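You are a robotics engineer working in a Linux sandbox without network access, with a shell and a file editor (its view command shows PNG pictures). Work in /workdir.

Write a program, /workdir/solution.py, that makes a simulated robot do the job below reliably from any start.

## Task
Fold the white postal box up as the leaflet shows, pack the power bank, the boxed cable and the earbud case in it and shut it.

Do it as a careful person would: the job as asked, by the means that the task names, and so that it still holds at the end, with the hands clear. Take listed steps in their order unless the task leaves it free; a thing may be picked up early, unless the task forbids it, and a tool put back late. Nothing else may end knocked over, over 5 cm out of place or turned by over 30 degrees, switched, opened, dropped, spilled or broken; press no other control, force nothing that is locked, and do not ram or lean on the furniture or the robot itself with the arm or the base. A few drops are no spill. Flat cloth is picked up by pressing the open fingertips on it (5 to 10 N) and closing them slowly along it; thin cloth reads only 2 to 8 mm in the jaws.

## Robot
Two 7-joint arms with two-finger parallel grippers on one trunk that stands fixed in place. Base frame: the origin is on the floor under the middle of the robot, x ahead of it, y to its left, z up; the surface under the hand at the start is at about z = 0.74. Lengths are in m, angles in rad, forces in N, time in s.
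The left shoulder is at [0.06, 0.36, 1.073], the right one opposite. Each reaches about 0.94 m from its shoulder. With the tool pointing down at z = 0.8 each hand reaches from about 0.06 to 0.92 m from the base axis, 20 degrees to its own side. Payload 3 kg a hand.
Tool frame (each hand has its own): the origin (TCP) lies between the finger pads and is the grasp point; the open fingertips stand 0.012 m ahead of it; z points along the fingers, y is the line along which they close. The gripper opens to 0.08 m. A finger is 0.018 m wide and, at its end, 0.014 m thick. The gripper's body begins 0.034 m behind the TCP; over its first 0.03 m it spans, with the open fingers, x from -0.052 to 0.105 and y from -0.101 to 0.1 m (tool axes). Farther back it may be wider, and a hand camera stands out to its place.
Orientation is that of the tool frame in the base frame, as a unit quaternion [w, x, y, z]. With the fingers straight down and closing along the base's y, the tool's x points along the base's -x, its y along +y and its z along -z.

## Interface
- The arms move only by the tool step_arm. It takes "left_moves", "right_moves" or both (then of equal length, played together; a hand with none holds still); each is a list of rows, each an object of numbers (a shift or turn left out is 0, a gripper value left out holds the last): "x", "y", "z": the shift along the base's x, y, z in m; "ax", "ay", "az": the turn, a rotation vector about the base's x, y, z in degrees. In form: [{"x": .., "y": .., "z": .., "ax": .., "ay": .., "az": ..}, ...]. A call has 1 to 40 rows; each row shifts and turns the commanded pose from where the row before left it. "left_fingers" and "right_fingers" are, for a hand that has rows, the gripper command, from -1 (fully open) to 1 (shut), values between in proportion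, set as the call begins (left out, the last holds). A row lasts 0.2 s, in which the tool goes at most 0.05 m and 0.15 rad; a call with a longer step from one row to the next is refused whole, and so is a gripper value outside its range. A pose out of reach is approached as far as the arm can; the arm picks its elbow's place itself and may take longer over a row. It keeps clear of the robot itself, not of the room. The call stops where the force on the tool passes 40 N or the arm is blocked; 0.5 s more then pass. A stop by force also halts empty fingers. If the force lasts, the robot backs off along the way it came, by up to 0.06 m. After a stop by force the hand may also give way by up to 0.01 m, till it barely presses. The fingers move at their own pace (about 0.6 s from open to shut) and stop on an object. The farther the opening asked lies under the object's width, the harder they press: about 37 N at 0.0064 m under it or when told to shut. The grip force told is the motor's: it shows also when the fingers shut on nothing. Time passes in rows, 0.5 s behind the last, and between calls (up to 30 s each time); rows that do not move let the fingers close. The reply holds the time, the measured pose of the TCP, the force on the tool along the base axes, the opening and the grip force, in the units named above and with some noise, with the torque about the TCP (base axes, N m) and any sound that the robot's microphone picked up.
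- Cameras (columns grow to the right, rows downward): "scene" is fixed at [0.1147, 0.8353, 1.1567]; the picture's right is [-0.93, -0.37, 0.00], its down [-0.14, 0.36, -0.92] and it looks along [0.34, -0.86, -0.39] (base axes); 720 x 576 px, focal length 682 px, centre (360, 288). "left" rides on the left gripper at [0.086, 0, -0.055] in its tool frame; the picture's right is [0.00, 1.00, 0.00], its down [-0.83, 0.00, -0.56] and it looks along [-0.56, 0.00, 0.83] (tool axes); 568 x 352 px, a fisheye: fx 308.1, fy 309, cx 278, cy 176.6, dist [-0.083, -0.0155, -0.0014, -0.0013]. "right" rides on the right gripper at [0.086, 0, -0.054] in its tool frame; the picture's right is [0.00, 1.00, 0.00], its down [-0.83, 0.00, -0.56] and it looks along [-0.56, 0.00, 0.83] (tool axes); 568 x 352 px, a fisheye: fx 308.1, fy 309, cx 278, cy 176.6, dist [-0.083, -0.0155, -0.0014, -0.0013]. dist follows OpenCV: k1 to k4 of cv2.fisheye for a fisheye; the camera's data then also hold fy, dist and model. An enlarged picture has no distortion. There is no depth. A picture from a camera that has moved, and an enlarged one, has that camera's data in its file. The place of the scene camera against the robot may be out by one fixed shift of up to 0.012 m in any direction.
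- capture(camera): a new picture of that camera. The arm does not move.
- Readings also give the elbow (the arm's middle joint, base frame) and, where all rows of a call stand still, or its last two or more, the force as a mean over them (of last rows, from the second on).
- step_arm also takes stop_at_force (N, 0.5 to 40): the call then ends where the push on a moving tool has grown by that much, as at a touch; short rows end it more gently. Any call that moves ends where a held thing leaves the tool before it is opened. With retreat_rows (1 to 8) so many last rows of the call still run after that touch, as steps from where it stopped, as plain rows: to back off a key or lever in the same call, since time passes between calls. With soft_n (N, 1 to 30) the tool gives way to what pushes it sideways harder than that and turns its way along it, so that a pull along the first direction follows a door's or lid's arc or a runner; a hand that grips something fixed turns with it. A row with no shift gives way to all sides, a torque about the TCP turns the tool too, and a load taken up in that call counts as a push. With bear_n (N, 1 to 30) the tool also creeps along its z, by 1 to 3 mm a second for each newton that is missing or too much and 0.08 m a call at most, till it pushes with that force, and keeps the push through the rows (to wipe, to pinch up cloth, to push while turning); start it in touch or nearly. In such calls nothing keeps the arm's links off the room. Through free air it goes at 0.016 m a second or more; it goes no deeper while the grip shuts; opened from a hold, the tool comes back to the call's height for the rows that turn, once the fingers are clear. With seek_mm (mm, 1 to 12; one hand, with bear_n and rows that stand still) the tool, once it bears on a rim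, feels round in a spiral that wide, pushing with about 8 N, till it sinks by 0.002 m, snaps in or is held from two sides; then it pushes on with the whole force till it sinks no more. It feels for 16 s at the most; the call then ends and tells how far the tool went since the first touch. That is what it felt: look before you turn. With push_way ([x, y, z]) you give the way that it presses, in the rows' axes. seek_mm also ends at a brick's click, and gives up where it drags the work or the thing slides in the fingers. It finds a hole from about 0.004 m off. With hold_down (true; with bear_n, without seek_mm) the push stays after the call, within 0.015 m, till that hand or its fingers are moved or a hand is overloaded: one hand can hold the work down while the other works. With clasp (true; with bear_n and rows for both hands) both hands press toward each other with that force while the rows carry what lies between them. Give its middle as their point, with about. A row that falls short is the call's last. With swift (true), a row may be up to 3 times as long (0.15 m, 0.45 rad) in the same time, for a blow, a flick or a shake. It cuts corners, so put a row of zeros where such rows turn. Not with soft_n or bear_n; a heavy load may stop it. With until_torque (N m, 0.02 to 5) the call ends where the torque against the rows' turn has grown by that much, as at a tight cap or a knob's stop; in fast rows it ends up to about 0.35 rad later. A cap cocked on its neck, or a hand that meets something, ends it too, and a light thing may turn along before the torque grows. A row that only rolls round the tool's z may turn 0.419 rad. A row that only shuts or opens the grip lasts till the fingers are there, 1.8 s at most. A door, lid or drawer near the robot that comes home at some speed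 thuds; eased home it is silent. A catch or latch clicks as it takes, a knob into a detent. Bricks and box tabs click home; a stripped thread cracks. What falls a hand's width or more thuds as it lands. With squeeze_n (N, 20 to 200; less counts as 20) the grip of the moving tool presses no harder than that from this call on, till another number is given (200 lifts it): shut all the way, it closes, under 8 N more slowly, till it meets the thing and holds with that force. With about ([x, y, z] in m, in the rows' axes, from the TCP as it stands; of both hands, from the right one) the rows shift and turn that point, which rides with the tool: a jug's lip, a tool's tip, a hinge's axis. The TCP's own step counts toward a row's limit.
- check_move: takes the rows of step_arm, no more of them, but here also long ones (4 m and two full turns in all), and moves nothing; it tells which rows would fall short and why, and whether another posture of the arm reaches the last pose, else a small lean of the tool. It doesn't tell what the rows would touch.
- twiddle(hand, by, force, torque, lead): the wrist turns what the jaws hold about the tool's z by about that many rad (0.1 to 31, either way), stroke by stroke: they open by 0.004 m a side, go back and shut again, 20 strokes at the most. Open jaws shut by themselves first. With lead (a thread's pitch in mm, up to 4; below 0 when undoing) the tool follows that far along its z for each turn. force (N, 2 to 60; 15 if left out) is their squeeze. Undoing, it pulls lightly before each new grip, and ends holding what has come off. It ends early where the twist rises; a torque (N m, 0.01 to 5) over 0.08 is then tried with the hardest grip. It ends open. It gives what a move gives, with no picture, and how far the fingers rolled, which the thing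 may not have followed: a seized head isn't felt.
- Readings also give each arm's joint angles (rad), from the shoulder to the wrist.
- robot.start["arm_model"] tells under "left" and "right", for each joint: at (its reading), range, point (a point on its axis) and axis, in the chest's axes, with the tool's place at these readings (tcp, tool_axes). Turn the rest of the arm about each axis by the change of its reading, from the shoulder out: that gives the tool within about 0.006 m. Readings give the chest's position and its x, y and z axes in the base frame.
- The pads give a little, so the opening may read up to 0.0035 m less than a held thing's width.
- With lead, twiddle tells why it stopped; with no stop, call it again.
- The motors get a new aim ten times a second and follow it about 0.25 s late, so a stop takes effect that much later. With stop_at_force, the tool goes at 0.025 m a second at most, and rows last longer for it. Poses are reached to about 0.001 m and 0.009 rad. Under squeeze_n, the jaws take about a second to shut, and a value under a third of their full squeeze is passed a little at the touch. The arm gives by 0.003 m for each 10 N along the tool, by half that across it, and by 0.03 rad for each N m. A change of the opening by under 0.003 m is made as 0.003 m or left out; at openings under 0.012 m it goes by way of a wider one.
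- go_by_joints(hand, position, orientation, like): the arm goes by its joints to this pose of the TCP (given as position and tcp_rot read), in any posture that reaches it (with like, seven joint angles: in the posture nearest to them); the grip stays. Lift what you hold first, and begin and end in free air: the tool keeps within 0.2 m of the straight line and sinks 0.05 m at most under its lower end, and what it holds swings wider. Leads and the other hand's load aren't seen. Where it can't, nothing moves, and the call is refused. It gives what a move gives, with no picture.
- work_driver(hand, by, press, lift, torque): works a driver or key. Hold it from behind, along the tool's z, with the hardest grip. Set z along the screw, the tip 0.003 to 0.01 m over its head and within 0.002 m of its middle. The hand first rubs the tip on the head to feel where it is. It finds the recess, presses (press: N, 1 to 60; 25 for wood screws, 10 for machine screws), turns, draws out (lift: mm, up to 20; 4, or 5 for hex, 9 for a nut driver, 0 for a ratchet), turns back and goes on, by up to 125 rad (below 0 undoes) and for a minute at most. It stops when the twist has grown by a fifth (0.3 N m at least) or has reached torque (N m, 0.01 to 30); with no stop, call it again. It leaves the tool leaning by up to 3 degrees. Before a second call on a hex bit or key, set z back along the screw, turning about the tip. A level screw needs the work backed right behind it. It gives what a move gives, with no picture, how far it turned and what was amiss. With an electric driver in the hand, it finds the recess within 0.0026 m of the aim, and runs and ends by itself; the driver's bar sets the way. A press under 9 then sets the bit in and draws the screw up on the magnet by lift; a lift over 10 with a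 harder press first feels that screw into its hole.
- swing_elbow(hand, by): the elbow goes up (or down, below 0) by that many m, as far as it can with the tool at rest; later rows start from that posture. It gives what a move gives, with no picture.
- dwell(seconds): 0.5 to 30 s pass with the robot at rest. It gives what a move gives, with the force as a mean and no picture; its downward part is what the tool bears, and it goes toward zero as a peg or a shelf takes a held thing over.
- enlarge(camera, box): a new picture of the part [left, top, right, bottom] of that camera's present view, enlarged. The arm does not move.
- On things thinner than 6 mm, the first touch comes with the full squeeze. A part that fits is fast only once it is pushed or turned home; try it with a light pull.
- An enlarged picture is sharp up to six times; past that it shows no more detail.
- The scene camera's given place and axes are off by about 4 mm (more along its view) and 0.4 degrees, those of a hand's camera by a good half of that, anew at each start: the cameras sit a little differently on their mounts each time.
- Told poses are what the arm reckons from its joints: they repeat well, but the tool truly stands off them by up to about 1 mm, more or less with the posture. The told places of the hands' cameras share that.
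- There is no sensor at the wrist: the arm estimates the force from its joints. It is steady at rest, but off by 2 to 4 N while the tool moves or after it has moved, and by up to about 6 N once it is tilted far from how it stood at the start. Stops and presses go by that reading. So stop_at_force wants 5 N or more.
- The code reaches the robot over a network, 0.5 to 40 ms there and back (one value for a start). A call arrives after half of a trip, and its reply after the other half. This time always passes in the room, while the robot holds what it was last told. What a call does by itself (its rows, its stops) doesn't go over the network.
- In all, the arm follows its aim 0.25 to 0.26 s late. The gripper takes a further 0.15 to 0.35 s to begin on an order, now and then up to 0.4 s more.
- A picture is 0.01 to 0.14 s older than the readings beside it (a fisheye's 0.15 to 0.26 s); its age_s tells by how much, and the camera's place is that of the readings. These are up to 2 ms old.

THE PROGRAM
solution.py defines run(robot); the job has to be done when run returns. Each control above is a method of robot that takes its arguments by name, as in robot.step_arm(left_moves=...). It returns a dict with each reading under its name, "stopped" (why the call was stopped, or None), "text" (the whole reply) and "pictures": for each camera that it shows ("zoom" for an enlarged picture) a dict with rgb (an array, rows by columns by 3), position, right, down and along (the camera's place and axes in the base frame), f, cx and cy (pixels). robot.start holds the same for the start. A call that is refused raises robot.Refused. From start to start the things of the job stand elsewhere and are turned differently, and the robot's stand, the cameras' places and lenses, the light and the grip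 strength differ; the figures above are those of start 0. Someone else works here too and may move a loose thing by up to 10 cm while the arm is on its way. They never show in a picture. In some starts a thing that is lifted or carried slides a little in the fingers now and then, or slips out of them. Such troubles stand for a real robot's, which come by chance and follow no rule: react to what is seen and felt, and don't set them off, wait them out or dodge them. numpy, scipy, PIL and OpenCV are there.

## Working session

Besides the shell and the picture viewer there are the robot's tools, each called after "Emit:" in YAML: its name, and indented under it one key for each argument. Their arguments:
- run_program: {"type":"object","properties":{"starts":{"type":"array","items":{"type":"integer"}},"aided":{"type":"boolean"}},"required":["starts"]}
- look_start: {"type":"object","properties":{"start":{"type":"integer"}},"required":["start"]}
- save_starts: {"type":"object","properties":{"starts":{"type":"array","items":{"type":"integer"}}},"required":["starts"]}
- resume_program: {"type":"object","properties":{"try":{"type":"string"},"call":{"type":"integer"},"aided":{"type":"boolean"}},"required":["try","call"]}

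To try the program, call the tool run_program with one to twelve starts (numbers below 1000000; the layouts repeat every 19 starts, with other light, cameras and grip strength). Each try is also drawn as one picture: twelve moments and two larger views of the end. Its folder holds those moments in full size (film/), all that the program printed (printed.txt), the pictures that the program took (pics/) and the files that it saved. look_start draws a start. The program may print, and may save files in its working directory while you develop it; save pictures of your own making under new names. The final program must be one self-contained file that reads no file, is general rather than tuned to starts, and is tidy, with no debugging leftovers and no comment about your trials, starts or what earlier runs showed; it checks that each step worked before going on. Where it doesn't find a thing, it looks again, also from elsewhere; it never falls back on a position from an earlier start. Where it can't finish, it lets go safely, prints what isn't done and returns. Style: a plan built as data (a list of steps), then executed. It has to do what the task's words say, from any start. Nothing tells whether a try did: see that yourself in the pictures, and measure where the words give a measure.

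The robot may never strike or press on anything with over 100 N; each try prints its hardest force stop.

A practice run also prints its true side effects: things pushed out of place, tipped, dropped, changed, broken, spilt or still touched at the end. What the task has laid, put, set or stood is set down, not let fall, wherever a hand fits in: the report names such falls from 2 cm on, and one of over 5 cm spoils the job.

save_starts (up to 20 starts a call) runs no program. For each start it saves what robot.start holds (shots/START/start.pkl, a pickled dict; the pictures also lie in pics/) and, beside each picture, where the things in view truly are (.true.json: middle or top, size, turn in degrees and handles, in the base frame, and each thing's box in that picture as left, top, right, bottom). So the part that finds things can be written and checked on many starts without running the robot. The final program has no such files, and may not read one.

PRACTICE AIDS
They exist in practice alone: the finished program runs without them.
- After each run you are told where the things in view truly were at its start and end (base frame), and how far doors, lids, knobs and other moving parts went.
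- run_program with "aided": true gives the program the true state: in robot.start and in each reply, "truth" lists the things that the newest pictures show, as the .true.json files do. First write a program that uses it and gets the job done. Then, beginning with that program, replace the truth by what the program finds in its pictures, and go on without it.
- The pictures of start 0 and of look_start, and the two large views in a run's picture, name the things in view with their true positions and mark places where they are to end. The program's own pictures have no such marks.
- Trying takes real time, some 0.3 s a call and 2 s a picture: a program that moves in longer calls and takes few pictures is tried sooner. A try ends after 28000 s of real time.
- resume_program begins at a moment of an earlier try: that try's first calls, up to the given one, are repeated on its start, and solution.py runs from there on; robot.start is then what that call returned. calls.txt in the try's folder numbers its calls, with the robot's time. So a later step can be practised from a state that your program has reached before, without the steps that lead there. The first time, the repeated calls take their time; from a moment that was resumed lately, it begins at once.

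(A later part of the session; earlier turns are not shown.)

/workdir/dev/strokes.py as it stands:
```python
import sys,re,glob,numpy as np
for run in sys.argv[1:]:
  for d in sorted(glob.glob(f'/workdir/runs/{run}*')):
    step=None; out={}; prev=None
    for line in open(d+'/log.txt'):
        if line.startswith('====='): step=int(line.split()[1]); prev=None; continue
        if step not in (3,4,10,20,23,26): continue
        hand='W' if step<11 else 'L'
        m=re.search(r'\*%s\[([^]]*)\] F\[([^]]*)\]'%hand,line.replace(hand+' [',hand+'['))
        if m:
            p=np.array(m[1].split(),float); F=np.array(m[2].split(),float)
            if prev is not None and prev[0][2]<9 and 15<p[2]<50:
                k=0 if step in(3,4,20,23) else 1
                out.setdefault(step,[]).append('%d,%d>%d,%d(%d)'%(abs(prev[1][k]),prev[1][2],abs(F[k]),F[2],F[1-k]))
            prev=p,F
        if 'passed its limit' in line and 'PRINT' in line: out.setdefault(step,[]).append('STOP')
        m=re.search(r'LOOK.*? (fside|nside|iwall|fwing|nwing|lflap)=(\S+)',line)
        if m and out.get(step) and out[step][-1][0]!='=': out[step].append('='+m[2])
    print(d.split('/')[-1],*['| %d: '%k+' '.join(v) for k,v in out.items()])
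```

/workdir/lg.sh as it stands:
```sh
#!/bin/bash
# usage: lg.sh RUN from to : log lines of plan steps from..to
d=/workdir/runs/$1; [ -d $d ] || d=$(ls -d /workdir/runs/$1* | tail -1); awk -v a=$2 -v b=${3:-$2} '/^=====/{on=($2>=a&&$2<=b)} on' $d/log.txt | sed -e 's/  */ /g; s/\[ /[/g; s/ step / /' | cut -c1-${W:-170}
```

```bash
cd /workdir && ./lg.sh 125_start8 2 4 | grep -v "ITEM\|AGREE\|go_b" | grep -v "17[0-9]\.[0-9 ]*\] F\|169\.[0-9 ]*\] F\|3[45][09]\.[0-9 ]*\] F\|38[89]\.[0-9 ]*\] F" | head -150; python3 dev/strokes.py 125
```

```text
===== 2 lay the blank square call 51
 LOOK (57, 'right') [-0.8 0.8 -0.1] | x 0.3907 y -0.1789 yaw 3.87
59 t97 *L [-0.7 205.2 79.1] F[2 2 0] o60 e43 j0.6 e58 j1.0
60 t98 *L [-0.1 205. 13.6] F[1 2 0] o60 e41 j0.6 e58 j1.0
61 t100 *L [0.5 205.5 4.7] F[0 5 13] o60 e41 j0.6 e58 j1.0
62 t101 L [0.5 205.4 4.7] F[1 2 12] o60 *W [-0.3 -50.7 80.8] F[1 0 0] o60 e41 j0.6 e45 j0.7
63 t103 L [0.5 205.4 4.7] F[0 5 13] o60 *W [-0.1 -50.3 13.6] F[0 1 0] o60 e41 j0.6 e46 j0.6
64 t104 L [0.5 205.4 4.7] F[1 5 13] o60 *W [-0.7 -50. 4.4] F[-1 0 13] o60 e41 j0.6 e46 j0.6
65 t106 *L [6.5 213.5 4.8] F[0 3 3] o60 d[-72.7 -99.6 4.2] *W [5.1 -40.3 4.8] F[0 1 -1] o60 d[-60.1 -98.9 4.2] row 6 (right hand): the force on the tool passed its limit 
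 PRINT the arm stopped: stopped in row 6 (right hand): the force on the tool passed its limit at 40 N (the readings are from after the stop); the commanded pose is now th
66 t107 *L [6.5 213.5 4.8] F[1 3 2] o67 e41 j0.6 e45 j0.6
67 t109 *L [6.6 213.6 80.1] F[0 2 1] o67 e43 j0.6 e45 j0.6
68 t110 *L [8.9 253.2 80.4] F[0 1 0] o67 e46 j0.6 e45 j0.6
69 t111 *W [5.2 -40.8 4.8] F[0 1 0] o67 e46 j0.6 e45 j0.6
70 t112 *W [5.3 -40. 79.6] F[1 0 -1] o67 e46 j0.6 e44 j0.6
71 t113 *W [2.3 -79.7 79.7] F[1 1 -1] o67 e46 j0.6 e45 j0.6
 LOOK (82, 'right') [-1.8 -2. -0.2] | x 0.3940 y -0.1736 yaw 3.59
 LOOK (91, 'right') [-0.7 0.2 -0.3] | x 0.3951 y -0.1713 yaw 3.51
93 t143 *L [0.4 204.4 79.9] F[2 0 0] o60 e41 j0.6 e58 j1.0
94 t144 *L [0.1 204.8 13.9] F[0 2 1] o60 e39 j0.5 e58 j1.0
95 t146 *L [0.6 204.7 4.6] F[1 4 11] o60 e39 j0.5 e58 j1.0
96 t148 L [0.6 204.6 4.6] F[1 4 12] o60 *W [0.5 -49.7 80.7] F[0 1 0] o60 e39 j0.5 e45 j0.7
97 t149 L [0.6 204.6 4.6] F[0 3 12] o60 *W [0.1 -49.8 14.4] F[2 2 1] o60 e39 j0.5 e45 j0.6
98 t150 L [0.6 204.6 4.6] F[1 3 12] o60 *W [0. -49.7 4.7] F[0 -3 12] o60 e39 j0.5 e45 j0.6
99 t151 L [0.6 204.6 4.6] F[1 3 12] o60 *W [0.1 -49.7 4.7] F[1 0 10] o60 e39 j0.5 e45 j0.6
100 t153 *L [8.8 216.9 5.1] F[2 2 1] o60 d[-69.6 -97.7 4.5] *W [7.5 -37.8 4.8] F[1 -1 -1] o60 d[-56.9 -96.3 3.9] row 8 (right hand): the force on the tool passed its limi
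 PRINT the arm stopped: stopped in row 8 (right hand): the force on the tool passed its limit at 40 N (the readings are from after the stop); the commanded pose is now th
101 t154 *L [8.9 216.8 5. ] F[2 2 1] o67 e39 j0.5 e45 j0.6
102 t156 *L [8.2 216.7 79.8] F[2 1 -1] o67 e42 j0.5 e45 j0.6
103 t157 *L [10.6 256.4 79.9] F[1 2 0] o67 e44 j0.5 e45 j0.6
104 t158 *W [7.8 -37.9 4.9] F[2 1 0] o67 e44 j0.5 e45 j0.6
105 t159 *W [7.8 -37.9 80.2] F[0 0 0] o67 e44 j0.5 e43 j0.6
106 t160 *W [5.2 -77.7 79.6] F[1 1 -1] o67 e44 j0.5 e44 j0.6
 LOOK (117, 'right') [-1.7 -2.2 -0.2] | x 0.3995 y -0.1635 yaw 3.25
 LOOK (126, 'right') [-0.3 0.4 -0.3] | x 0.4008 y -0.1608 yaw 3.18
128 t189 *L [-0.7 204.3 79.5] F[1 1 0] o60 e42 j0.6 e57 j0.9
129 t190 *L [-0.3 204.7 13.2] F[0 1 1] o60 e40 j0.5 e57 j0.9
130 t192 *L [-0.9 204.8 4.6] F[-2 5 11] o60 e40 j0.5 e57 j0.9
131 t193 *L [-0.9 204.7 4.6] F[0 1 11] o60 e40 j0.5 e57 j0.9
132 t194 L [-0.9 204.7 4.6] F[1 0 11] o60 *W [0.2 -50.9 80. ] F[0 0 0] o60 e40 j0.5 e45 j0.7
133 t195 L [-0.9 204.7 4.6] F[0 1 11] o60 *W [0.7 -49.6 13.6] F[0 2 0] o60 e40 j0.5 e45 j0.6
134 t197 L [-0.9 204.7 4.6] F[1 1 11] o60 *W [1.1 -50.1 4.8] F[1 -2 13] o60 e40 j0.5 e45 j0.6
135 t198 L [-0.9 204.7 4.6] F[1 1 11] o60 *W [1.2 -50.2 4.8] F[-1 1 10] o60 e40 j0.5 e45 j0.6
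136 t206 *L [74.5 315.7 4.5] F[-3 -2 9] o60 *W [65.3 58. 5.2] F[-2 -4 11] o60 e47 j0.4 e40 j0.8
137 t207 *L [79. 321.5 4.6] F[-4 -2 10] o60 *W [68.6 64.3 5.1] F[-1 -4 10] o60 e47 j0.4 e39 j0.8
138 t209 *L [79.6 324.6 80.6] F[-1 1 -1] o60 d[-2.1 1.6 0.5] *W [68.5 63.9 80.7] F[1 0 1] o60 d[0.1 -2.3 0.6] e48 j0.5 e40 j0.9
 LOOK (144, 'right') [-0. -0.4 -0.2] | x 0.4494 y -0.0573 yaw 0.18
 LOOK (151, 'right') [-0.1 0.2 -0.2] | x 0.4493 y -0.0567 yaw 0.20
153 t220 *L [-0.9 205.3 79.5] F[1 1 0] o60 e52 j0.7 e50 j0.8
154 t221 *L [-0.6 205.1 13.8] F[0 0 0] o60 e51 j0.6 e50 j0.8
155 t223 *L [-0.7 205.3 4.6] F[-1 4 11] o60 e51 j0.6 e50 j0.8
156 t224 *L [-0.7 205.3 4.6] F[-1 2 12] o60 e51 j0.6 e50 j0.8
157 t225 L [-0.7 205.3 4.6] F[-1 1 13] o60 *W [-0.3 -50.2 79.8] F[0 -2 1] o60 e51 j0.6 e40 j0.8
158 t226 L [-0.7 205.3 4.6] F[-2 2 12] o60 *W [0. -50.2 14. ] F[-1 1 -1] o60 e51 j0.6 e39 j0.8
159 t228 L [-0.7 205.3 4.6] F[-1 0 12] o60 *W [-0.8 -49.5 4.8] F[-4 -3 12] o60 e51 j0.6 e39 j0.7
160 t229 L [-0.7 205.3 4.6] F[-1 0 12] o60 *W [-0.9 -49.4 4.8] F[-1 0 11] o60 e51 j0.6 e39 j0.7
161 t231 *L [14.1 221.8 4.6] F[-2 -1 10] o60 *W [13.3 -34.5 5.1] F[-2 -4 8] o60 e52 j0.6 e38 j0.8
162 t233 *L [15. 223.6 80.9] F[0 0 0] o60 d[-1.1 0.8 0.8] *W [13.9 -34.2 80.8] F[2 2 0] o60 e53 j0.7 e39 j0.8
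 LOOK (168, 'right') [0. 0.1 -0.2] | x 0.4609 y -0.0426 yaw -0.20
===== 3 lift the far side call 169
170 t240 *L [-0. 28.1 79.7] F[1 1 1] o80 e45 j0.6 e48 j0.8
171 t241 *L [-0.4 27.2 14.3] F[0 2 1] o80 e42 j0.5 e48 j0.8
172 t243 *L [0.2 27.5 6.4] F[-3 7 23] o80 e42 j0.5 e48 j0.8
173 t244 *L [0.2 27.4 6.4] F[-1 3 23] o80 e42 j0.5 e48 j0.8
174 t245 *L [0.2 27.5 6.4] F[-1 1 24] o80 e43 j0.5 e48 j0.8
 LOOK (175, 'right') [-0.1 0.4 -0.1] | x 0.4608 y -0.0424 yaw -0.14
177 t247 L [0.3 27.3 6.4] F[0 1 24] o80 *W [112.6 -114.9 84.7] F[3 -1 -2] o80 e43 j0.5 e52 j0.5
178 t248 L [0.3 27.3 6.4] F[0 1 24] o80 *W [112.4 -20.7 84.4] F[2 -1 -1] o80 e43 j0.5 e46 j0.5
179 t250 L [0.3 27.3 6.4] F[-1 1 25] o80 *W [112.3 -21.1 12.7] F[2 -1 -1] o80 e43 j0.5 e45 j0.4
180 t251 L [0.3 27.3 6.4] F[0 1 24] o80 *W [111.7 -21.3 5.8] F[4 -1 7] o80 e43 j0.5 e44 j0.4
181 t252 L [0.3 27.3 6.4] F[0 1 24] o80 *W [111.4 -21.3 6.1] F[3 -1 2] o80 e43 j0.5 e44 j0.4
182 t253 L [0.3 27.3 6.4] F[-1 1 25] o80 *W [106.8 -21. 6.4] F[7 0 1] o80 e43 j0.5 e44 j0.4
183 t253 L [0.3 27.3 6.4] F[-1 1 25] o80 *W [106.8 -21. 6.3] F[6 0 4] o80 e43 j0.5 e44 j0.4
184 t254 L [0.3 27.3 6.4] F[-1 1 24] o80 *W [106.8 -21. 6.3] F[6 0 6] o80 e43 j0.5 e44 j0.4
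185 t255 L [0.3 27.3 6.4] F[-1 1 24] o80 *W [106.8 -21. 6.1] F[6 -1 8] o80 e43 j0.5 e44 j0.4
186 t256 L [0.3 27.3 6.4] F[0 1 24] o80 *W [106.8 -21. 6.1] F[6 0 8] o80 e43 j0.5 e44 j0.4
187 t257 L [0.2 27.3 6.4] F[-1 1 25] o80 *W [106.6 -21. 6.1] F[13 1 7] o80 e43 j0.5 e44 j0.4
188 t257 L [-0.4 27.4 6.5] F[-1 2 25] o80 *W [105.7 -21.1 5.9] F[13 -1 7] o80 e43 j0.5 e44 j0.4
189 t260 L [-2.7 27.9 6.4] F[-5 4 25] o80 *W [75.4 -20.7 35.3] F[3 -1 -1] o80 e43 j0.5 e45 j0.4
190 t262 L [-2.7 27.9 6.4] F[-4 3 26] o80 *W [113.7 -20.7 32.1] F[2 0 -1] o80 e43 j0.5 e45 j0.4
191 t263 L [-2.7 27.9 6.4] F[-4 4 26] o80 *W [112.2 -20.7 13.1] F[1 1 0] o80 e43 j0.5 e45 j0.4
192 t264 L [-2.6 27.9 6.4] F[-4 4 26] o80 *W [111.9 -20.6 5.9] F[0 -1 6] o80 e43 j0.5 e44 j0.4
193 t265 L [-2.6 27.9 6.4] F[-4 4 26] o80 *W [112. -20.7 6.1] F[1 0 3] o80 d[0.6 0.7 1.3] e43 j0.5 e44 j0.4
194 t266 L [-2.6 27.9 6.4] F[-4 4 26] o80 *W [106.5 -20.6 6.2] F[5 -1 2] o80 e43 j0.5 e44 j0.4
195 t267 L [-2.6 27.9 6.4] F[-4 4 26] o80 *W [106.4 -20.6 6.1] F[6 0 2] o80 e43 j0.5 e44 j0.4
196 t267 L [-2.6 27.9 6.4] F[-4 4 26] o80 *W [106.4 -20.6 6. ] F[6 -1 4] o80 e43 j0.5 e44 j0.4
197 t268 L [-2.6 27.9 6.4] F[-4 4 26] o80 *W [103.8 -20.6 6. ] F[6 0 3] o79 e43 j0.5 e44 j0.4
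198 t269 L [-2.6 27.9 6.4] F[-4 4 26] o80 *W [102.7 -20.6 6.2] F[10 0 2] o80 e43 j0.5 e44 j0.4
199 t270 L [-2.9 27.7 6.4] F[-5 4 26] o80 *W [101.9 -21.2 6.7] F[16 0 4] o80 e43 j0.5 e44 j0.4
200 t273 L [-4.1 27.3 6.5] F[-8 5 25] o80 *W [71.2 -20.6 34.2] F[3 0 -2] o80 e43 j0.5 e45 j0.4
201 t275 L [-3.9 27.3 6.5] F[-7 5 26] o80 *W [113.6 -21.3 32.6] F[2 0 -1] o80 e43 j0.5 e45 j0.4
202 t276 L [-3.8 27.3 6.5] F[-6 4 25] o80 *W [112.6 -21.3 12.9] F[3 0 1] o80 e43 j0.5 e45 j0.4
203 t277 L [-3.6 27.3 6.5] F[-6 4 25] o80 *W [111.7 -20.9 5.8] F[2 -2 6] o80 e43 j0.5 e44 j0.4
204 t278 L [-3.6 27.3 6.5] F[-6 4 25] o80 *W [111.7 -20.9 5.9] F[3 -1 2] o80 e43 j0.5 e44 j0.4
205 t279 L [-3.6 27.2 6.5] F[-6 4 25] o80 *W [106.5 -20.8 6.3] F[4 0 1] o80 d[0.6 0.6 1.5] e43 j0.5 e44 j0.4
206 t280 L [-3.4 27.2 6.5] F[-6 4 25] o80 *W [106.6 -20.8 6.1] F[4 0 3] o80 d[0.7 0.6 2.2] e43 j0.5 e44 j0.4
207 t280 L [-3.4 27.2 6.5] F[-7 4 25] o80 *W [103.7 -20.8 6.2] F[4 -1 3] o80 d[1.3 0.6 2.3] e43 j0.5 e44 j0.4
208 t281 L [-3.4 27.2 6.5] F[-6 4 25] o80 *W [103.8 -20.8 6.1] F[3 -1 3] o80 d[1.4 0.6 2.9] e43 j0.5 e44 j0.4
209 t282 L [-3.4 27.2 6.5] F[-6 4 25] o80 *W [100.9 -20.7 6.2] F[5 0 3] o80 e43 j0.5 e44 j0.4
210 t283 L [-3.4 27.2 6.5] F[-6 4 25] o80 *W [100.5 -20.8 6.6] F[12 1 1] o80 e43 j0.5 e44 j0.4
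211 t286 L [-3.5 27.2 6.5] F[-7 4 25] o80 *W [74.9 -22.1 40.2] F[10 -3 8] o80 e43 j0.5 e45 j0.4
212 t288 L [-3.4 27.2 6.5] F[-7 4 26] o80 *W [114.1 -21.1 32.3] F[1 -1 -1] o80 e43 j0.5 e45 j0.4
213 t289 L [-3.3 27.2 6.5] F[-6 4 25] o80 *W [113.8 -20.9 81.4] F[3 -1 0] o80 e43 j0.5 e46 j0.5
214 t290 L [-3.2 27.2 6.5] F[-6 5 26] o80 *W [114.4 -114.8 82.1] F[2 -1 -1] o80 d[1. 0.8 1.2] e43 j0.5 e52 j0.5
 LOOK (216, 'right') [0.2 0.5 -0.2] fside=39/31 | x 0.4566 y -0.0427 yaw -1.84
===== 4 lift the near side call 217
218 t297 L [0.7 27.6 6.6] F[-6 3 24] o80 *W [-111.6 -114.7 84.6] F[2 0 -1] o80 d[1.7 0.8 0.3] e42 j0.5 e44 j-0.0
219 t299 L [0.8 27.5 6.6] F[-6 3 25] o80 *W [-111.8 -21. 85. ] F[1 0 -1] o80 d[1.5 0.3 0.7] e42 j0.5 e36 j-0.1
220 t300 L [0.9 27.5 6.6] F[-6 3 25] o80 *W [-111.4 -21.2 12.6] F[1 0 -1] o80 e42 j0.5 e31 j-0.3
221 t302 L [0.9 27.5 6.6] F[-5 3 24] o80 *W [-110.5 -21.3 5.4] F[2 -1 8] o80 e42 j0.5 e30 j-0.3
222 t302 L [0.9 27.5 6.6] F[-5 2 24] o80 *W [-110.7 -21.3 5.5] F[2 0 2] o80 e42 j0.5 e30 j-0.3
223 t303 L [1. 27.5 6.6] F[-5 3 24] o80 *W [-106.7 -21.3 5.9] F[-3 0 2] o80 d[-0.9 0. 1.7] e42 j0.5 e31 j-0.3
224 t304 L [1.1 27.5 6.6] F[-5 2 24] o80 *W [-106.6 -21.3 5.7] F[-3 -1 5] o80 e42 j0.5 e31 j-0.3
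225 t305 L [1.1 27.5 6.6] F[-4 2 24] o80 *W [-106.6 -21.3 5.6] F[-4 -1 8] o80 e42 j0.5 e31 j-0.3
226 t306 L [1.6 27.8 6.3] F[-3 3 24] o80 *W [-105.4 -21.7 5.7] F[-8 0 7] o80 e42 j0.5 e31 j-0.3
227 t307 L [1.9 27.8 6.3] F[-3 3 24] o80 *W [-105.1 -21.8 5.6] F[-10 0 11] o80 e42 j0.5 e31 j-0.3
228 t307 L [2.8 28.1 6.4] F[-1 3 23] o80 *W [-104.2 -22. 5.6] F[-11 -3 11] o80 e42 j0.5 e31 j-0.3
229 t309 *W [-98.1 -22.6 18. ] F[2 -1 0] o80 d[-23.9 -1.1 -16.4] row 6 (left hand): the force on the tool passed its limit at 40 e42 j0.5 e32 j-0.2
 PRINT the arm stopped: stopped in row 6 (left hand): the force on the tool passed its limit at 40 N (the readings are from after the stop); the commanded pose is now the
230 t310 *W [-98. -22.4 18.4] F[3 0 0] o80 e42 j0.5 e32 j-0.2
231 t311 *W [-98.4 -22.7 82. ] F[2 -1 -2] o80 e42 j0.5 e37 j-0.0
232 t312 *W [-96.7 -62. 82.4] F[3 1 -1] o80 d[0.2 0.5 1.5] e42 j0.5 e40 j-0.0
233 t313 *L [6.1 29.7 6.7] F[0 1 1] o80 e42 j0.5 e40 j-0.0
234 t314 *L [6. 29.8 79.9] F[1 0 0] o80 e45 j0.6 e40 j-0.0
235 t315 *L [4.7 68.8 80.7] F[1 2 -1] o80 e47 j0.5 e40 j-0.0
 LOOK (246, 'right') [-1.1 -2. -0.3] nside=-3/? | x 0.4608 y -0.0433 yaw -0.28
 LOOK (253, 'right') [0. 0. -0.4] fside=39/30 | x 0.4619 y -0.0412 yaw -0.39
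255 t344 *L [0.5 28.7 79.4] F[1 1 0] o80 e45 j0.6 e48 j0.8
256 t345 *L [0.8 28.2 13.1] F[1 2 1] o80 e43 j0.5 e48 j0.8
257 t347 *L [0.6 28.7 6.4] F[-2 6 23] o80 e43 j0.5 e48 j0.8
258 t348 *L [0.6 28.8 6.4] F[0 4 25] o80 e43 j0.5 e48 j0.8
 LOOK (259, 'right') [-0.2 0.4 -0.2] fside=39/30 | x 0.4619 y -0.0410 yaw -0.33
261 t351 L [0.6 28.5 6.4] F[0 4 26] o80 *W [-112.3 -116.3 84.1] F[2 -1 0] o80 e43 j0.5 e53 j0.3
262 t352 L [0.6 28.5 6.4] F[0 3 25] o80 *W [-112.9 -20.9 84.6] F[2 -1 -2] o80 e43 j0.5 e47 j0.3
263 t353 L [0.6 28.5 6.4] F[0 4 25] o80 *W [-111.5 -21.3 12.6] F[4 -1 -1] o80 e43 j0.5 e46 j0.3
264 t355 L [0.6 28.4 6.4] F[0 3 25] o80 *W [-111. -21.7 5.4] F[2 0 9] o80 e43 j0.5 e46 j0.3
265 t356 L [0.6 28.4 6.4] F[0 4 25] o80 *W [-111. -21.7 5.4] F[2 0 3] o80 e43 j0.5 e46 j0.3
266 t357 L [0.6 28.4 6.4] F[1 4 25] o80 *W [-106.9 -21.8 5.3] F[-4 0 1] o80 d[-1.1 -0.4 1.1] e43 j0.5 e46 j0.3
267 t358 L [0.7 28.4 6.4] F[1 3 25] o80 *W [-106.7 -21.8 5.4] F[-9 -2 1] o80 e43 j0.5 e46 j0.3
268 t360 L [4.3 30.1 6.5] F[9 4 24] o80 *W [-79.7 -20.9 35.4] F[-5 0 3] o80 e43 j0.5 e46 j0.3
269 t362 L [4.1 30.1 6.5] F[9 4 24] o80 *W [-112.7 -21.7 32.1] F[2 -1 0] o80 e43 j0.5 e45 j0.3
270 t363 L [3.7 30.2 6.3] F[7 4 23] o80 *W [-112.6 -20.9 82. ] F[3 -1 -1] o80 e43 j0.5 e46 j0.2
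271 t364 L [3.5 30.2 6.3] F[7 6 24] o80 *W [-112.9 -115.5 81.8] F[2 0 -2] o80 e43 j0.5 e52 j0.2
 LOOK (273, 'right') [-0.1 0.5 -0. ] fside=39/30 nside=36/28 | x 0.4650 y -0.0392 yaw 0.49
 PRINT END call 274 t=366
125_start3 | 3: 11,0>0,-1(0) 12,0>12,10(-2) =32/27 | 4: 13,5>3,-1(0) 15,6>2,-1(-1) 10,3>2,-1(-1) 17,6>3,-2(-1) =32/26 15,8>2,-1(0) 14,8>2,-2(0) 10,7>3,-1(0) 16,8>21,12(-7) =32/26
125_start8 | 3: 13,7>3,-1(-1) 16,4>3,-2(0) 12,1>10,8(-3) =39/31 | 4: 11,11>2,0(-1) STOP =-3/? 9,1>5,3(0) =39/30
125_start9 | 3: 10,3>2,0(0) 13,1>8,2(-1) =49/31 | 4: 12,11>1,0(-1) 13,8>1,-1(0) 9,6>7,4(0) =49/31
```

```bash
cd /workdir && ./lg.sh 125_start3 3 4 | grep -v "ITEM\|AGREE\|go_b" | head -130; ./lg.sh 125_start3 2 | grep "4\.[0-9]\] F\|5\.[0-9]\] F\|LOOK"
```

```text
===== 3 lift the far side call 90
91 t130 *L [-0.6 30.1 79.5] F[1 1 -1] o80 d[-0.6 2.1 -0.5] e34 j0.6 e40 j0.9
92 t131 *L [-0.6 29.3 13.9] F[1 3 -1] o80 e32 j0.6 e40 j0.9
93 t133 *L [0.2 29.1 6. ] F[-7 3 19] o80 e32 j0.5 e40 j0.9
94 t134 *L [0.2 29.1 6. ] F[-3 3 20] o80 e32 j0.5 e40 j0.9
95 t135 *L [0.2 29. 6.1] F[0 2 23] o80 e32 j0.5 e40 j0.9
96 t136 *L [0.2 29. 6.1] F[2 2 24] o80 e32 j0.5 e40 j0.9
 LOOK (97, 'right') [-0.1 0.5 0. ] | x 0.6619 y -0.0695 yaw 0.51
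99 t137 L [-0.3 29.6 6.1] F[1 1 23] o80 *W [113.2 -114.7 85. ] F[-1 -1 -1] o80 e32 j0.5 e42 j0.8
100 t140 L [-0.3 29.6 6.1] F[0 3 24] o80 *W [114.1 -21.6 85.3] F[-1 -2 -1] o80 e32 j0.5 e37 j0.8
101 t141 L [-0.3 29.6 6.1] F[0 3 24] o80 *W [112.8 -21.3 12.5] F[-1 -2 1] o80 e32 j0.5 e36 j0.8
102 t142 L [-0.3 29.5 6.1] F[0 3 24] o80 *W [112.4 -21.5 5.4] F[-3 -1 5] o80 e32 j0.5 e36 j0.8
103 t143 L [-0.3 29.5 6.1] F[0 3 24] o80 *W [112.3 -21.4 5.5] F[-1 -1 3] o80 e32 j0.5 e36 j0.8
104 t144 L [-0.3 29.5 6.1] F[0 3 24] o80 *W [107.1 -21.4 5.7] F[4 0 1] o80 d[1.2 -0.1 1.3] e32 j0.5 e36 j0.7
105 t145 L [-0.4 29.5 6.1] F[0 3 24] o80 *W [107.1 -21.4 5.6] F[2 0 1] o80 d[1.2 -0.1 1.8] e32 j0.5 e36 j0.7
106 t146 L [-0.9 29.2 6.2] F[0 2 24] o80 *W [106. -22.1 5.9] F[7 1 1] o80 e32 j0.5 e36 j0.7
107 t146 L [-2. 29.3 6.5] F[-2 1 24] o80 *W [104.8 -22.9 6.1] F[9 0 0] o80 e32 j0.6 e37 j0.7
108 t147 L [-2.4 28.9 6.2] F[-3 1 24] o80 *W [103.8 -23.4 6.2] F[11 0 0] o80 e32 j0.6 e37 j0.7
109 t151 L [-3.2 28.6 6.1] F[-4 3 24] o80 *W [74. -21.1 35.5] F[0 0 -1] o80 d[1.1 0.3 1. ] e32 j0.6 e38 j0.7
110 t152 L [-3.1 28.5 6.1] F[-5 3 24] o80 *W [114. -20.1 32. ] F[-2 -1 -1] o80 e32 j0.6 e36 j0.8
111 t153 L [-3. 28.5 6.1] F[-4 3 24] o80 *W [113.3 -20. 13.8] F[-1 -1 0] o80 d[0.9 1.3 1.5] e32 j0.6 e36 j0.8
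112 t154 L [-2.9 28.4 6.1] F[-4 2 23] o80 *W [113.2 -20.6 5.3] F[-1 -1 4] o80 e32 j0.6 e36 j0.8
113 t155 L [-2.9 28.4 6.1] F[-4 2 24] o80 *W [113. -20.6 5.5] F[0 0 2] o79 d[1.6 0.7 1.2] e32 j0.6 e36 j0.8
114 t156 L [-2.9 28.4 6.1] F[-3 2 23] o80 *W [107.2 -20.5 5.6] F[0 -1 2] o79 d[1.3 0.9 1.3] e32 j0.6 e36 j0.7
115 t157 L [-2.9 28.4 6.1] F[-3 3 23] o80 *W [104.5 -20.7 5.7] F[-1 -1 1] o79 d[2.1 0.6 1.4] e32 j0.6 e36 j0.7
116 t158 L [-2.8 28.4 6.1] F[-3 2 23] o80 *W [104.2 -20.3 5.5] F[0 0 2] o79 d[1.8 1. 1.9] e32 j0.6 e36 j0.7
117 t159 L [-2.8 28.4 6.1] F[-4 2 24] o80 *W [103.1 -20.5 5.7] F[6 0 1] o80 e32 j0.6 e36 j0.7
118 t159 L [-2.8 28.4 6.1] F[-4 2 24] o80 *W [103.2 -20.5 5.7] F[7 0 2] o80 e32 j0.6 e36 j0.7
119 t160 L [-3.1 28.2 6.1] F[-5 2 24] o80 *W [102.5 -21. 5.9] F[12 1 0] o80 e32 j0.6 e37 j0.7
120 t163 L [-4.6 27.8 5.7] F[-8 3 25] o80 *W [79.1 -21.7 42.5] F[12 -2 10] o80 e32 j0.6 e38 j0.6
121 t165 L [-4.5 27.8 5.7] F[-8 3 25] o80 *W [114.7 -20.3 31.9] F[-1 -1 0] o80 d[1.3 1. 0.4] e32 j0.6 e36 j0.8
122 t166 L [-4.3 27.8 5.9] F[-8 3 26] o80 *W [114.4 -20.4 82.1] F[-1 -1 -2] o80 d[1. 0.9 1.2] e32 j0.6 e37 j0.8
123 t167 L [-4.1 27.8 5.9] F[-7 3 24] o80 *W [114.4 -113.3 81.6] F[-1 0 -1] o80 d[1. 2.1 0.7] e32 j0.6 e42 j0.8
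124 t169 L [-3.8 27.6 6.2] F[-6 1 24] o80 *W [1.3 -134. 170.7] F[-1 -1 0] o80 d[1.3 0.9 0.7] e32 j0.6 e40 j0.9
 LOOK (125, 'right') [-0.2 1.1 -0.1] fside=32/27 | x 0.6572 y -0.0704 yaw -0.79
===== 4 lift the near side call 126
127 t171 L [0.5 28.6 6.2] F[-5 1 24] o80 *W [-111.5 -113.9 84.4] F[0 -1 0] o80 d[1.8 1.6 0.1] e32 j0.6 e47 j0.3
128 t172 L [0.6 28.6 6.2] F[-6 1 25] o80 *W [-112.3 -19.9 84.7] F[-1 -2 0] o80 d[1.1 1.5 0.4] e32 j0.6 e41 j0.3
129 t174 L [0.7 28.6 6.2] F[-6 1 24] o80 *W [-110.9 -19.5 12.9] F[-1 -1 0] o80 d[1.4 1.9 0.6] e32 j0.6 e40 j0.2
130 t175 L [0.8 28.5 6.2] F[-5 1 24] o80 *W [-109.7 -20.3 5.2] F[-2 0 7] o80 e32 j0.6 e40 j0.2
131 t176 L [0.8 28.5 6.2] F[-6 1 24] o80 *W [-109.7 -20.3 5.3] F[-1 0 3] o80 d[1.6 1.1 1.3] e32 j0.6 e39 j0.2
132 t177 L [1.2 28.6 6.3] F[-5 1 24] o80 *W [-106.2 -20.1 5.5] F[-5 -2 3] o80 e32 j0.6 e40 j0.2
133 t178 L [1.8 29. 6.5] F[-2 2 24] o80 *W [-104.4 -20.1 5.4] F[-11 -4 5] o80 e32 j0.6 e40 j0.2
134 t178 L [3.1 29.1 6.2] F[0 1 22] o80 *W [-103.4 -20.3 5.4] F[-13 -5 5] o80 e32 j0.6 e40 j0.2
135 t181 L [5.6 30.7 6.3] F[4 4 22] o80 *W [-73.7 -19.6 35.3] F[-3 0 -1] o80 d[1.2 1.8 0.8] e32 j0.5 e40 j0.3
136 t183 L [5.6 30.7 6.3] F[3 4 22] o80 *W [-112. -20.2 31.7] F[0 -2 0] o80 d[1.4 1.2 0.2] e32 j0.5 e40 j0.2
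137 t183 L [5.5 30.7 6.3] F[4 3 22] o80 *W [-111.2 -19.5 12.7] F[-1 -1 0] o80 d[1.1 1.9 0.4] e32 j0.5 e40 j0.2
138 t185 L [5.5 30.7 6.3] F[4 2 22] o80 *W [-110.3 -19.9 5.2] F[-3 0 7] o79 e32 j0.5 e40 j0.2
139 t185 L [5.5 30.7 6.3] F[4 3 22] o80 *W [-110.3 -19.9 5.3] F[-2 0 3] o80 d[1. 1.5 1.3] e32 j0.5 e40 j0.2
140 t186 L [5.4 30.7 6.3] F[4 3 22] o80 *W [-105.5 -19.4 5.3] F[-5 -2 2] o79 e32 j0.5 e40 j0.2
141 t187 L [5.4 30.7 6.3] F[3 3 22] o80 *W [-102.1 -19.4 5.4] F[-4 -1 3] o79 d[0.1 2. 1.4] e32 j0.5 e40 j0.2
142 t188 L [5.4 30.7 6.3] F[4 2 22] o80 *W [-100.1 -19.3 5.3] F[-7 -1 4] o80 e32 j0.5 e40 j0.2
143 t189 L [5.4 30.7 6.3] F[4 3 21] o80 *W [-99.6 -19.2 5.3] F[-15 -5 6] o80 e32 j0.5 e40 j0.2
144 t192 L [6. 32.4 6.1] F[5 3 18] o79 *W [-68.7 -18.6 34.3] F[-2 -1 -1] o80 d[1. 2.8 0.6] e32 j0.5 e40 j0.3
145 t194 L [5.9 32.3 6.1] F[4 4 18] o79 *W [-112.1 -18.6 32.3] F[-1 -1 -1] o80 d[1.2 2.8 0.8] e32 j0.5 e40 j0.2
146 t194 L [5.8 32.2 6.1] F[4 4 20] o79 *W [-111.3 -18.6 12.5] F[-1 -1 0] o80 d[1. 2.8 0.2] e32 j0.5 e40 j0.2
147 t196 L [5.8 32.2 6.1] F[5 3 18] o79 *W [-110.4 -19. 5.3] F[-3 -1 7] o79 e32 j0.5 e39 j0.2
148 t196 L [5.7 32.2 6.1] F[4 3 19] o79 *W [-110.5 -19. 5.4] F[-2 0 3] o79 d[0.7 2.4 1.3] e32 j0.5 e39 j0.2
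149 t197 L [5.7 32.2 6.1] F[4 3 18] o79 *W [-105.2 -19. 5.4] F[-3 0 2] o79 d[0.5 2.3 1.3] e32 j0.5 e40 j0.2
150 t198 L [5.7 32.2 6.1] F[4 3 18] o79 *W [-102.4 -19.3 5.4] F[-5 -1 3] o79 e32 j0.5 e40 j0.2
151 t199 L [5.6 32. 6.1] F[4 3 19] o79 *W [-99.2 -18.9 5.4] F[-4 -2 2] o79 e32 j0.5 e40 j0.2
152 t200 L [5.6 32. 6.1] F[4 3 19] o79 *W [-96.7 -18.8 5.3] F[-5 -1 2] o79 e32 j0.5 e40 j0.2
153 t201 L [5.6 32. 6.1] F[5 3 19] o79 *W [-96. -18.8 5.4] F[-10 -2 3] o80 e32 j0.5 e40 j0.2
154 t204 L [6.3 32.3 6.1] F[5 3 20] o79 *W [-66.6 -18.9 35.6] F[-2 -1 -1] o80 d[0.6 2.5 0.4] e32 j0.5 e40 j0.3
155 t205 L [6.1 32.3 6.1] F[5 3 21] o79 *W [-112.7 -18.7 32.2] F[0 -1 0] o80 d[0.6 2.6 0.7] e32 j0.5 e40 j0.2
156 t206 L [6. 32.2 6.1] F[4 3 22] o79 *W [-111.8 -18.2 13.4] F[-1 0 0] o80 d[0.5 3.2 1.1] e32 j0.5 e40 j0.2
157 t207 L [5.9 32.2 6.1] F[5 2 21] o79 *W [-110.4 -19. 5.3] F[-2 -2 8] o79 e32 j0.5 e39 j0.2
158 t208 L [5.9 32.2 6.1] F[5 3 21] o79 *W [-110.4 -19. 5.4] F[-1 -1 4] o80 d[0.8 2.4 1.3] e32 j0.5 e39 j0.2
159 t209 L [5.8 32.2 6.1] F[5 3 21] o79 *W [-105.7 -18.5 5.5] F[-3 -1 2] o79 d[0.1 2.8 1.4] e32 j0.5 e39 j0.2
160 t210 L [5.8 32.1 6.1] F[5 3 21] o79 *W [-101.9 -18.6 5.4] F[-4 -1 3] o79 e32 j0.5 e40 j0.2
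161 t211 L [5.8 32.1 6.1] F[4 2 21] o79 *W [-99.2 -18.6 5.3] F[-5 0 2] o79 e32 j0.5 e40 j0.2
162 t212 L [5.8 32.1 6.1] F[5 3 21] o79 *W [-95.8 -18.4 5.5] F[-4 0 2] o79 e32 j0.5 e40 j0.2
163 t213 L [5.8 32.1 6.1] F[4 2 21] o79 *W [-94.5 -18. 5.2] F[-11 -1 4] o80 e32 j0.5 e40 j0.2
164 t214 L [5.8 32.1 6.1] F[5 2 20] o79 *W [-94.2 -18. 5.2] F[-17 -4 6] o80 e32 j0.5 e40 j0.2
165 t217 L [6.3 32.7 6.1] F[6 4 20] o79 *W [-64.3 -17.7 34.2] F[-3 -1 -2] o80 d[-0.4 3.6 0.9] e32 j0.5 e40 j0.3
166 t218 L [6.2 32.6 6.1] F[6 4 21] o79 *W [-113.9 -17.9 32.5] F[1 0 -1] o80 d[-0.6 3.4 1. ] e32 j0.5 e40 j0.2
167 t219 L [6.1 32.5 6.1] F[6 4 20] o79 *W [-114.2 -18.4 81.4] F[-1 -1 -1] o80 d[-0.9 2.9 0.5] e32 j0.5 e41 j0.3
168 t220 L [6. 32.5 6.1] F[5 4 21] o79 *W [-113.9 -112. 81.5] F[-1 0 0] o80 d[-0.6 3.5 0.6] e32 j0.5 e47 j0.3
169 t223 L [5.7 32.4 6.1] F[5 3 21] o79 *W [0.2 -131.8 170.5] F[-1 0 0] o80 d[0.2 3.1 0.5] e32 j0.5 e40 j0.9
 LOOK (170, 'right') [-0.8 0.4 -0.2] fside=32/26 nside=-3/0 | x 0.6686 y -0.0646 yaw 4.13
 PRINT the near side is lifted by only -0 mm
172 t224 L [-3.3 26.6 6.1] F[5 3 21] o79 *W [-23.1 -136.3 170.7] F[-1 0 1] o80 e32 j0.5 e40 j0.9
173 t225 L [-3.4 26.7 6.1] F[4 4 21] o79 *W [-25.9 -175.4 170.9] F[0 2 0] o80 e32 j0.5 e42 j0.9
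174 t225 *L [-3.5 26.6 6.1] F[5 3 21] o79 e32 j0.5 e42 j0.9
175 t227 *L [-9.5 26. 67.5] F[-1 0 -1] o80 d[-6. -0.7 -13.2] e33 j0.6 e42 j0.9
176 t228 *L [-6.2 64.2 67.8] F[-1 1 0] o80 d[-5.5 -2.4 -12.9] e36 j0.6 e42 j0.9
177 t230 *L [8.8 319. 157.4] F[-1 0 0] o80 d[-5.7 -1.2 -13.3] e50 j0.7 e41 j0.9
179 t233 *W [-19.2 -139.8 170.3] F[0 0 0] o80 e43 j0.9 e40 j0.9
181 t237 *L [14.9 324.4 349.3] F[-3 -1 0] o80 *W [-19.2 -138.9 349.7] F[-1 -1 0] o80 e40 j1.2 e38 j1.2
182 t240 *L [-174.1 329.9 389.7] F[-1 -1 0] o80 d[1.2 1.8 -0.3] *W [-211.8 -170.2 389.7] F[0 0 0] o80 e19 j1.4 e22 j1.3
185 t241 *L [-233.7 333.9 389.7] F[0 2 0] o80 d[1.5 1.5 -0.2] *W [-271.8 -165.3 389.7] F[0 0 0] o80 e21 j1.8 e24 j1.7
 LOOK (187, 'right') [-0.5 0.6 0.1] | x 0.6665 y -0.0655 yaw 4.10
189 t247 *L [12.5 327.5 171.7] F[-1 0 -2] o80 d[0.2 2.1 0.8] e44 j1.4 e24 j1.7
191 t253 *W [-21.2 -138.1 171. ] F[-1 0 0] o80 e44 j0.9 e40 j1.4
193 t258 *L [0.3 330.5 169.8] F[-1 1 -1] o80 e43 j0.9 e40 j0.9
194 t259 *W [0.3 -134.9 169.6] F[-1 -1 -1] o80 e43 j0.9 e40 j0.9
 LOOK (196, 'right') [-0.6 0.9 -0.3] fside=32/26 | x 0.6658 y -0.0649 yaw 3.90
198 t262 *L [-0.1 27.4 80.3] F[-2 1 0] o80 e34 j0.6 e40 j0.9
199 t263 *L [-0.5 27.8 14.5] F[-1 2 0] o80 e33 j0.6 e40 j0.9
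200 t265 *L [0.9 27.9 6.3] F[-6 4 15] o80 e33 j0.5 e40 j0.9
201 t266 *L [0.9 27.8 6.3] F[-3 4 20] o80 e33 j0.5 e40 j0.9
202 t267 *L [0.9 27.8 6.3] F[-2 2 23] o80 e33 j0.5 e40 j0.9
 LOOK (203, 'right') [-0.9 0.2 -0. ] fside=32/26 | x 0.6666 y -0.0661 yaw 4.08
205 t268 L [0.3 29. 6.3] F[-2 1 23] o80 *W [-114.1 -115. 84.3] F[-2 -1 0] o80 e33 j0.5 e47 j0.4
206 t270 L [0.3 29. 6.3] F[-2 1 23] o80 *W [-113.5 -20.5 84.6] F[-2 -1 -1] o80 e33 j0.5 e42 j0.4
207 t271 L [0.3 29. 6.3] F[-2 2 23] o80 *W [-112.7 -20.6 12.3] F[-2 -1 0] o80 e33 j0.5 e41 j0.3
208 t272 L [0.4 29. 6.3] F[-2 2 22] o80 *W [-112.2 -20.9 5.1] F[-4 -1 8] o79 e33 j0.5 e41 j0.3
209 t273 L [0.4 29. 6.3] F[-2 2 23] o80 *W [-111.8 -20.8 5.3] F[-2 0 4] o79 d[-0.5 0.6 1.3] e33 j0.5 e41 j0.3
210 t274 L [0.4 29. 6.3] F[-2 2 22] o80 *W [-106.8 -20.7 5.4] F[-4 -1 4] o79 e33 j0.5 e41 j0.3
211 t275 L [0.4 29. 6.3] F[-2 2 23] o80 *W [-105.9 -21. 5.5] F[-9 -1 4] o80 e33 j0.5 e41 j0.3
212 t276 L [1.3 29.2 6. ] F[1 1 22] o80 *W [-104.5 -20.9 5.6] F[-15 -3 8] o80 e33 j0.5 e41 j0.3
213 t279 L [3.7 30.4 6. ] F[5 0 22] o80 *W [-74. -20.9 35.2] F[-2 0 -1] o80 e33 j0.5 e41 j0.4
214 t280 L [3.6 30.3 6. ] F[5 0 22] o80 *W [-114. -21.3 31.6] F[-1 0 -1] o80 e33 j0.5 e41 j0.3
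215 t281 L [3.5 30.4 6. ] F[5 0 22] o80 *W [-113.5 -20.8 12.6] F[-1 0 1] o80 e33 j0.5 e41 j0.3
216 t282 L [3.4 30.4 6. ] F[5 0 22] o80 *W [-112. -20.7 5. ] F[-4 -1 7] o79 e33 j0.5 e41 j0.3
217 t283 L [3.4 30.4 6. ] F[5 0 22] o80 *W [-112.1 -20.7 5.1] F[-3 -1 3] o80 d[-0.8 0.7 1.2] e33 j0.5 e41 j0.3
218 t284 L [3.4 30.4 6. ] F[5 0 22] o80 *W [-106.3 -20.8 5.4] F[-4 -1 1] o79 d[-0.5 0.5 1.5] e33 j0.5 e41 j0.3
219 t285 L [3.3 30.4 6. ] F[5 0 22] o80 *W [-106.3 -20.9 5.1] F[-4 -1 4] o79 d[-0.5 0.5 1.9] e33 j0.5 e41 j0.3
220 t286 L [3.3 30.4 6. ] F[5 0 22] o80 *W [-103.9 -20.9 5. ] F[-6 -1 5] o79 e33 j0.5 e41 j0.3
221 t286 L [3.3 30.4 6. ] F[5 0 22] o80 *W [-101.1 -20.7 5.3] F[-9 -1 6] o79 e33 j0.5 e41 j0.3
222 t287 L [3.3 30.4 6. ] F[5 0 22] o80 *W [-100.7 -20.7 5.3] F[-14 -2 8] o80 e33 j0.5 e41 j0.3
223 t290 L [4.5 31.4 6.2] F[6 3 22] o79 *W [-71.6 -20.7 34.3] F[-2 0 -2] o80 e33 j0.5 e41 j0.4
224 t292 L [4.3 31.3 6.2] F[7 3 21] o79 *W [-114.6 -20.6 32. ] F[1 -1 0] o80 d[-1.2 0.8 0.5] e33 j0.5 e41 j0.3
225 t292 L [4.2 31.3 6.2] F[5 4 23] o79 *W [-113.9 -20.3 12.9] F[-1 -1 0] o80 d[-1.5 1. 0.6] e33 j0.5 e41 j0.3
226 t294 L [4.1 31.3 6.2] F[6 3 22] o79 *W [-112.4 -20.8 5.2] F[-2 -2 7] o79 e33 j0.5 e41 j0.3
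227 t294 L [4. 31.2 6.2] F[6 4 22] o79 *W [-112.5 -20.8 5.3] F[-1 -1 3] o80 d[-1.2 0.6 1.2] e33 j0.5 e41 j0.3
228 t296 L [4. 31.2 6.2] F[5 4 22] o79 *W [-107.1 -21. 5.5] F[-3 1 2] o79 d[-1.2 0.4 1.4] e33 j0.5 e41 j0.3
229 t296 L [4. 31.2 6.2] F[6 3 22] o79 *W [-107.1 -21. 5.2] F[-2 1 4] o79 e33 j0.5 e41 j0.3
230 t297 L [3.4 31. 6.2] F[5 3 22] o79 *W [-104.6 -20.7 5.2] F[-6 0 5] o79 e33 j0.5 e41 j0.3
231 t298 L [3.4 31. 6.2] F[6 3 21] o79 *W [-102.1 -20.4 5.3] F[-5 0 4] o79 e33 j0.5 e41 j0.3
 LOOK (38, 'right') [0.7 0.3 -0.2] | x 0.7127 y 0.0562 yaw 5.91
42 t67 *L [-0.5 205.2 4.7] F[-5 1 8] o60 e41 j0.8 e33 j1.1
43 t68 *L [-0.5 205.2 4.7] F[-2 1 8] o60 e41 j0.8 e33 j1.1
44 t69 *L [-0.5 205.2 4.7] F[-1 3 9] o60 e41 j0.8 e33 j1.1
45 t70 L [-0.5 205. 4.7] F[-1 2 9] o60 *W [-0.5 -49.6 80.2] F[-2 -1 0] o60 e41 j0.8 e30 j0.9
46 t71 L [-0.5 205. 4.7] F[-1 3 9] o60 *W [-0.6 -50. 14.8] F[-1 -1 0] o60 e41 j0.8 e29 j0.9
47 t73 L [-0.5 205. 4.7] F[-1 3 9] o60 *W [-0.4 -50.2 4.3] F[-3 -1 7] o60 e41 j0.8 e29 j0.9
48 t74 L [-0.5 205. 4.7] F[0 3 9] o60 *W [-0.4 -50.2 4.3] F[-4 -2 8] o60 e41 j0.8 e29 j0.9
49 t74 L [-0.5 205. 4.7] F[-1 3 9] o60 *W [-0.4 -50.2 4.3] F[-2 -2 9] o60 e41 j0.8 e29 j0.9
50 t82 *L [-44.9 84.3 4.6] F[0 7 11] o60 *W [-70. -166.1 4.4] F[0 4 10] o59 e35 j0.9 e38 j0.6
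 LOOK (57, 'right') [0.6 0.3 -0. ] | x 0.6754 y -0.0558 yaw 2.23
60 t93 *L [0.5 205.6 14.1] F[-3 1 1] o60 e35 j0.9 e40 j0.9
61 t94 *L [1.4 205.6 4.6] F[-4 3 11] o60 e35 j0.8 e40 j0.9
62 t96 L [1.7 205.4 4.6] F[-3 2 12] o60 *W [0.2 -49.6 79.6] F[-1 -1 0] o60 e35 j0.8 e38 j0.7
63 t97 L [1.7 205.4 4.5] F[-3 3 12] o60 *W [0.4 -49.2 14.2] F[0 0 0] o60 e35 j0.8 e37 j0.7
64 t98 L [1.7 205.4 4.6] F[-2 3 10] o60 *W [0.5 -49.5 4.4] F[-2 -3 8] o60 e35 j0.8 e37 j0.6
65 t102 *L [-4.4 193.6 4.5] F[0 4 10] o60 *W [-15. -61.6 4.4] F[3 2 9] o59 e35 j0.8 e37 j0.6
 LOOK (72, 'right') [0.3 0.6 -0.2] | x 0.6653 y -0.0673 yaw 0.69
76 t112 *L [0.7 204.3 4.4] F[-6 2 10] o60 e36 j0.9 e40 j0.9
77 t113 *L [0.6 204.3 4.5] F[-2 0 9] o60 e36 j0.9 e40 j0.9
78 t114 L [0.5 204.3 4.4] F[-3 0 13] o60 *W [0.4 -49.1 80. ] F[-2 -1 2] o60 e36 j0.9 e38 j0.7
79 t116 L [0.5 204.3 4.4] F[-3 0 13] o60 *W [0.4 -49.7 14.4] F[-2 0 0] o60 e36 j0.9 e38 j0.6
80 t117 L [0.5 204.3 4.4] F[-2 0 12] o60 *W [0.5 -50.2 4.4] F[-4 -3 9] o59 e36 j0.9 e37 j0.6
81 t118 L [0.5 204.3 4.4] F[-3 1 12] o60 *W [0.5 -50.1 4.4] F[-2 -1 8] o59 e36 j0.9 e37 j0.6
82 t119 *L [-1.8 202.9 4.7] F[2 2 10] o60 *W [-4.2 -52.2 4.3] F[4 1 7] o59 e36 j0.9 e38 j0.6
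 LOOK (89, 'right') [0.1 0.6 -0.2] | x 0.6616 y -0.0690 yaw 0.37
```

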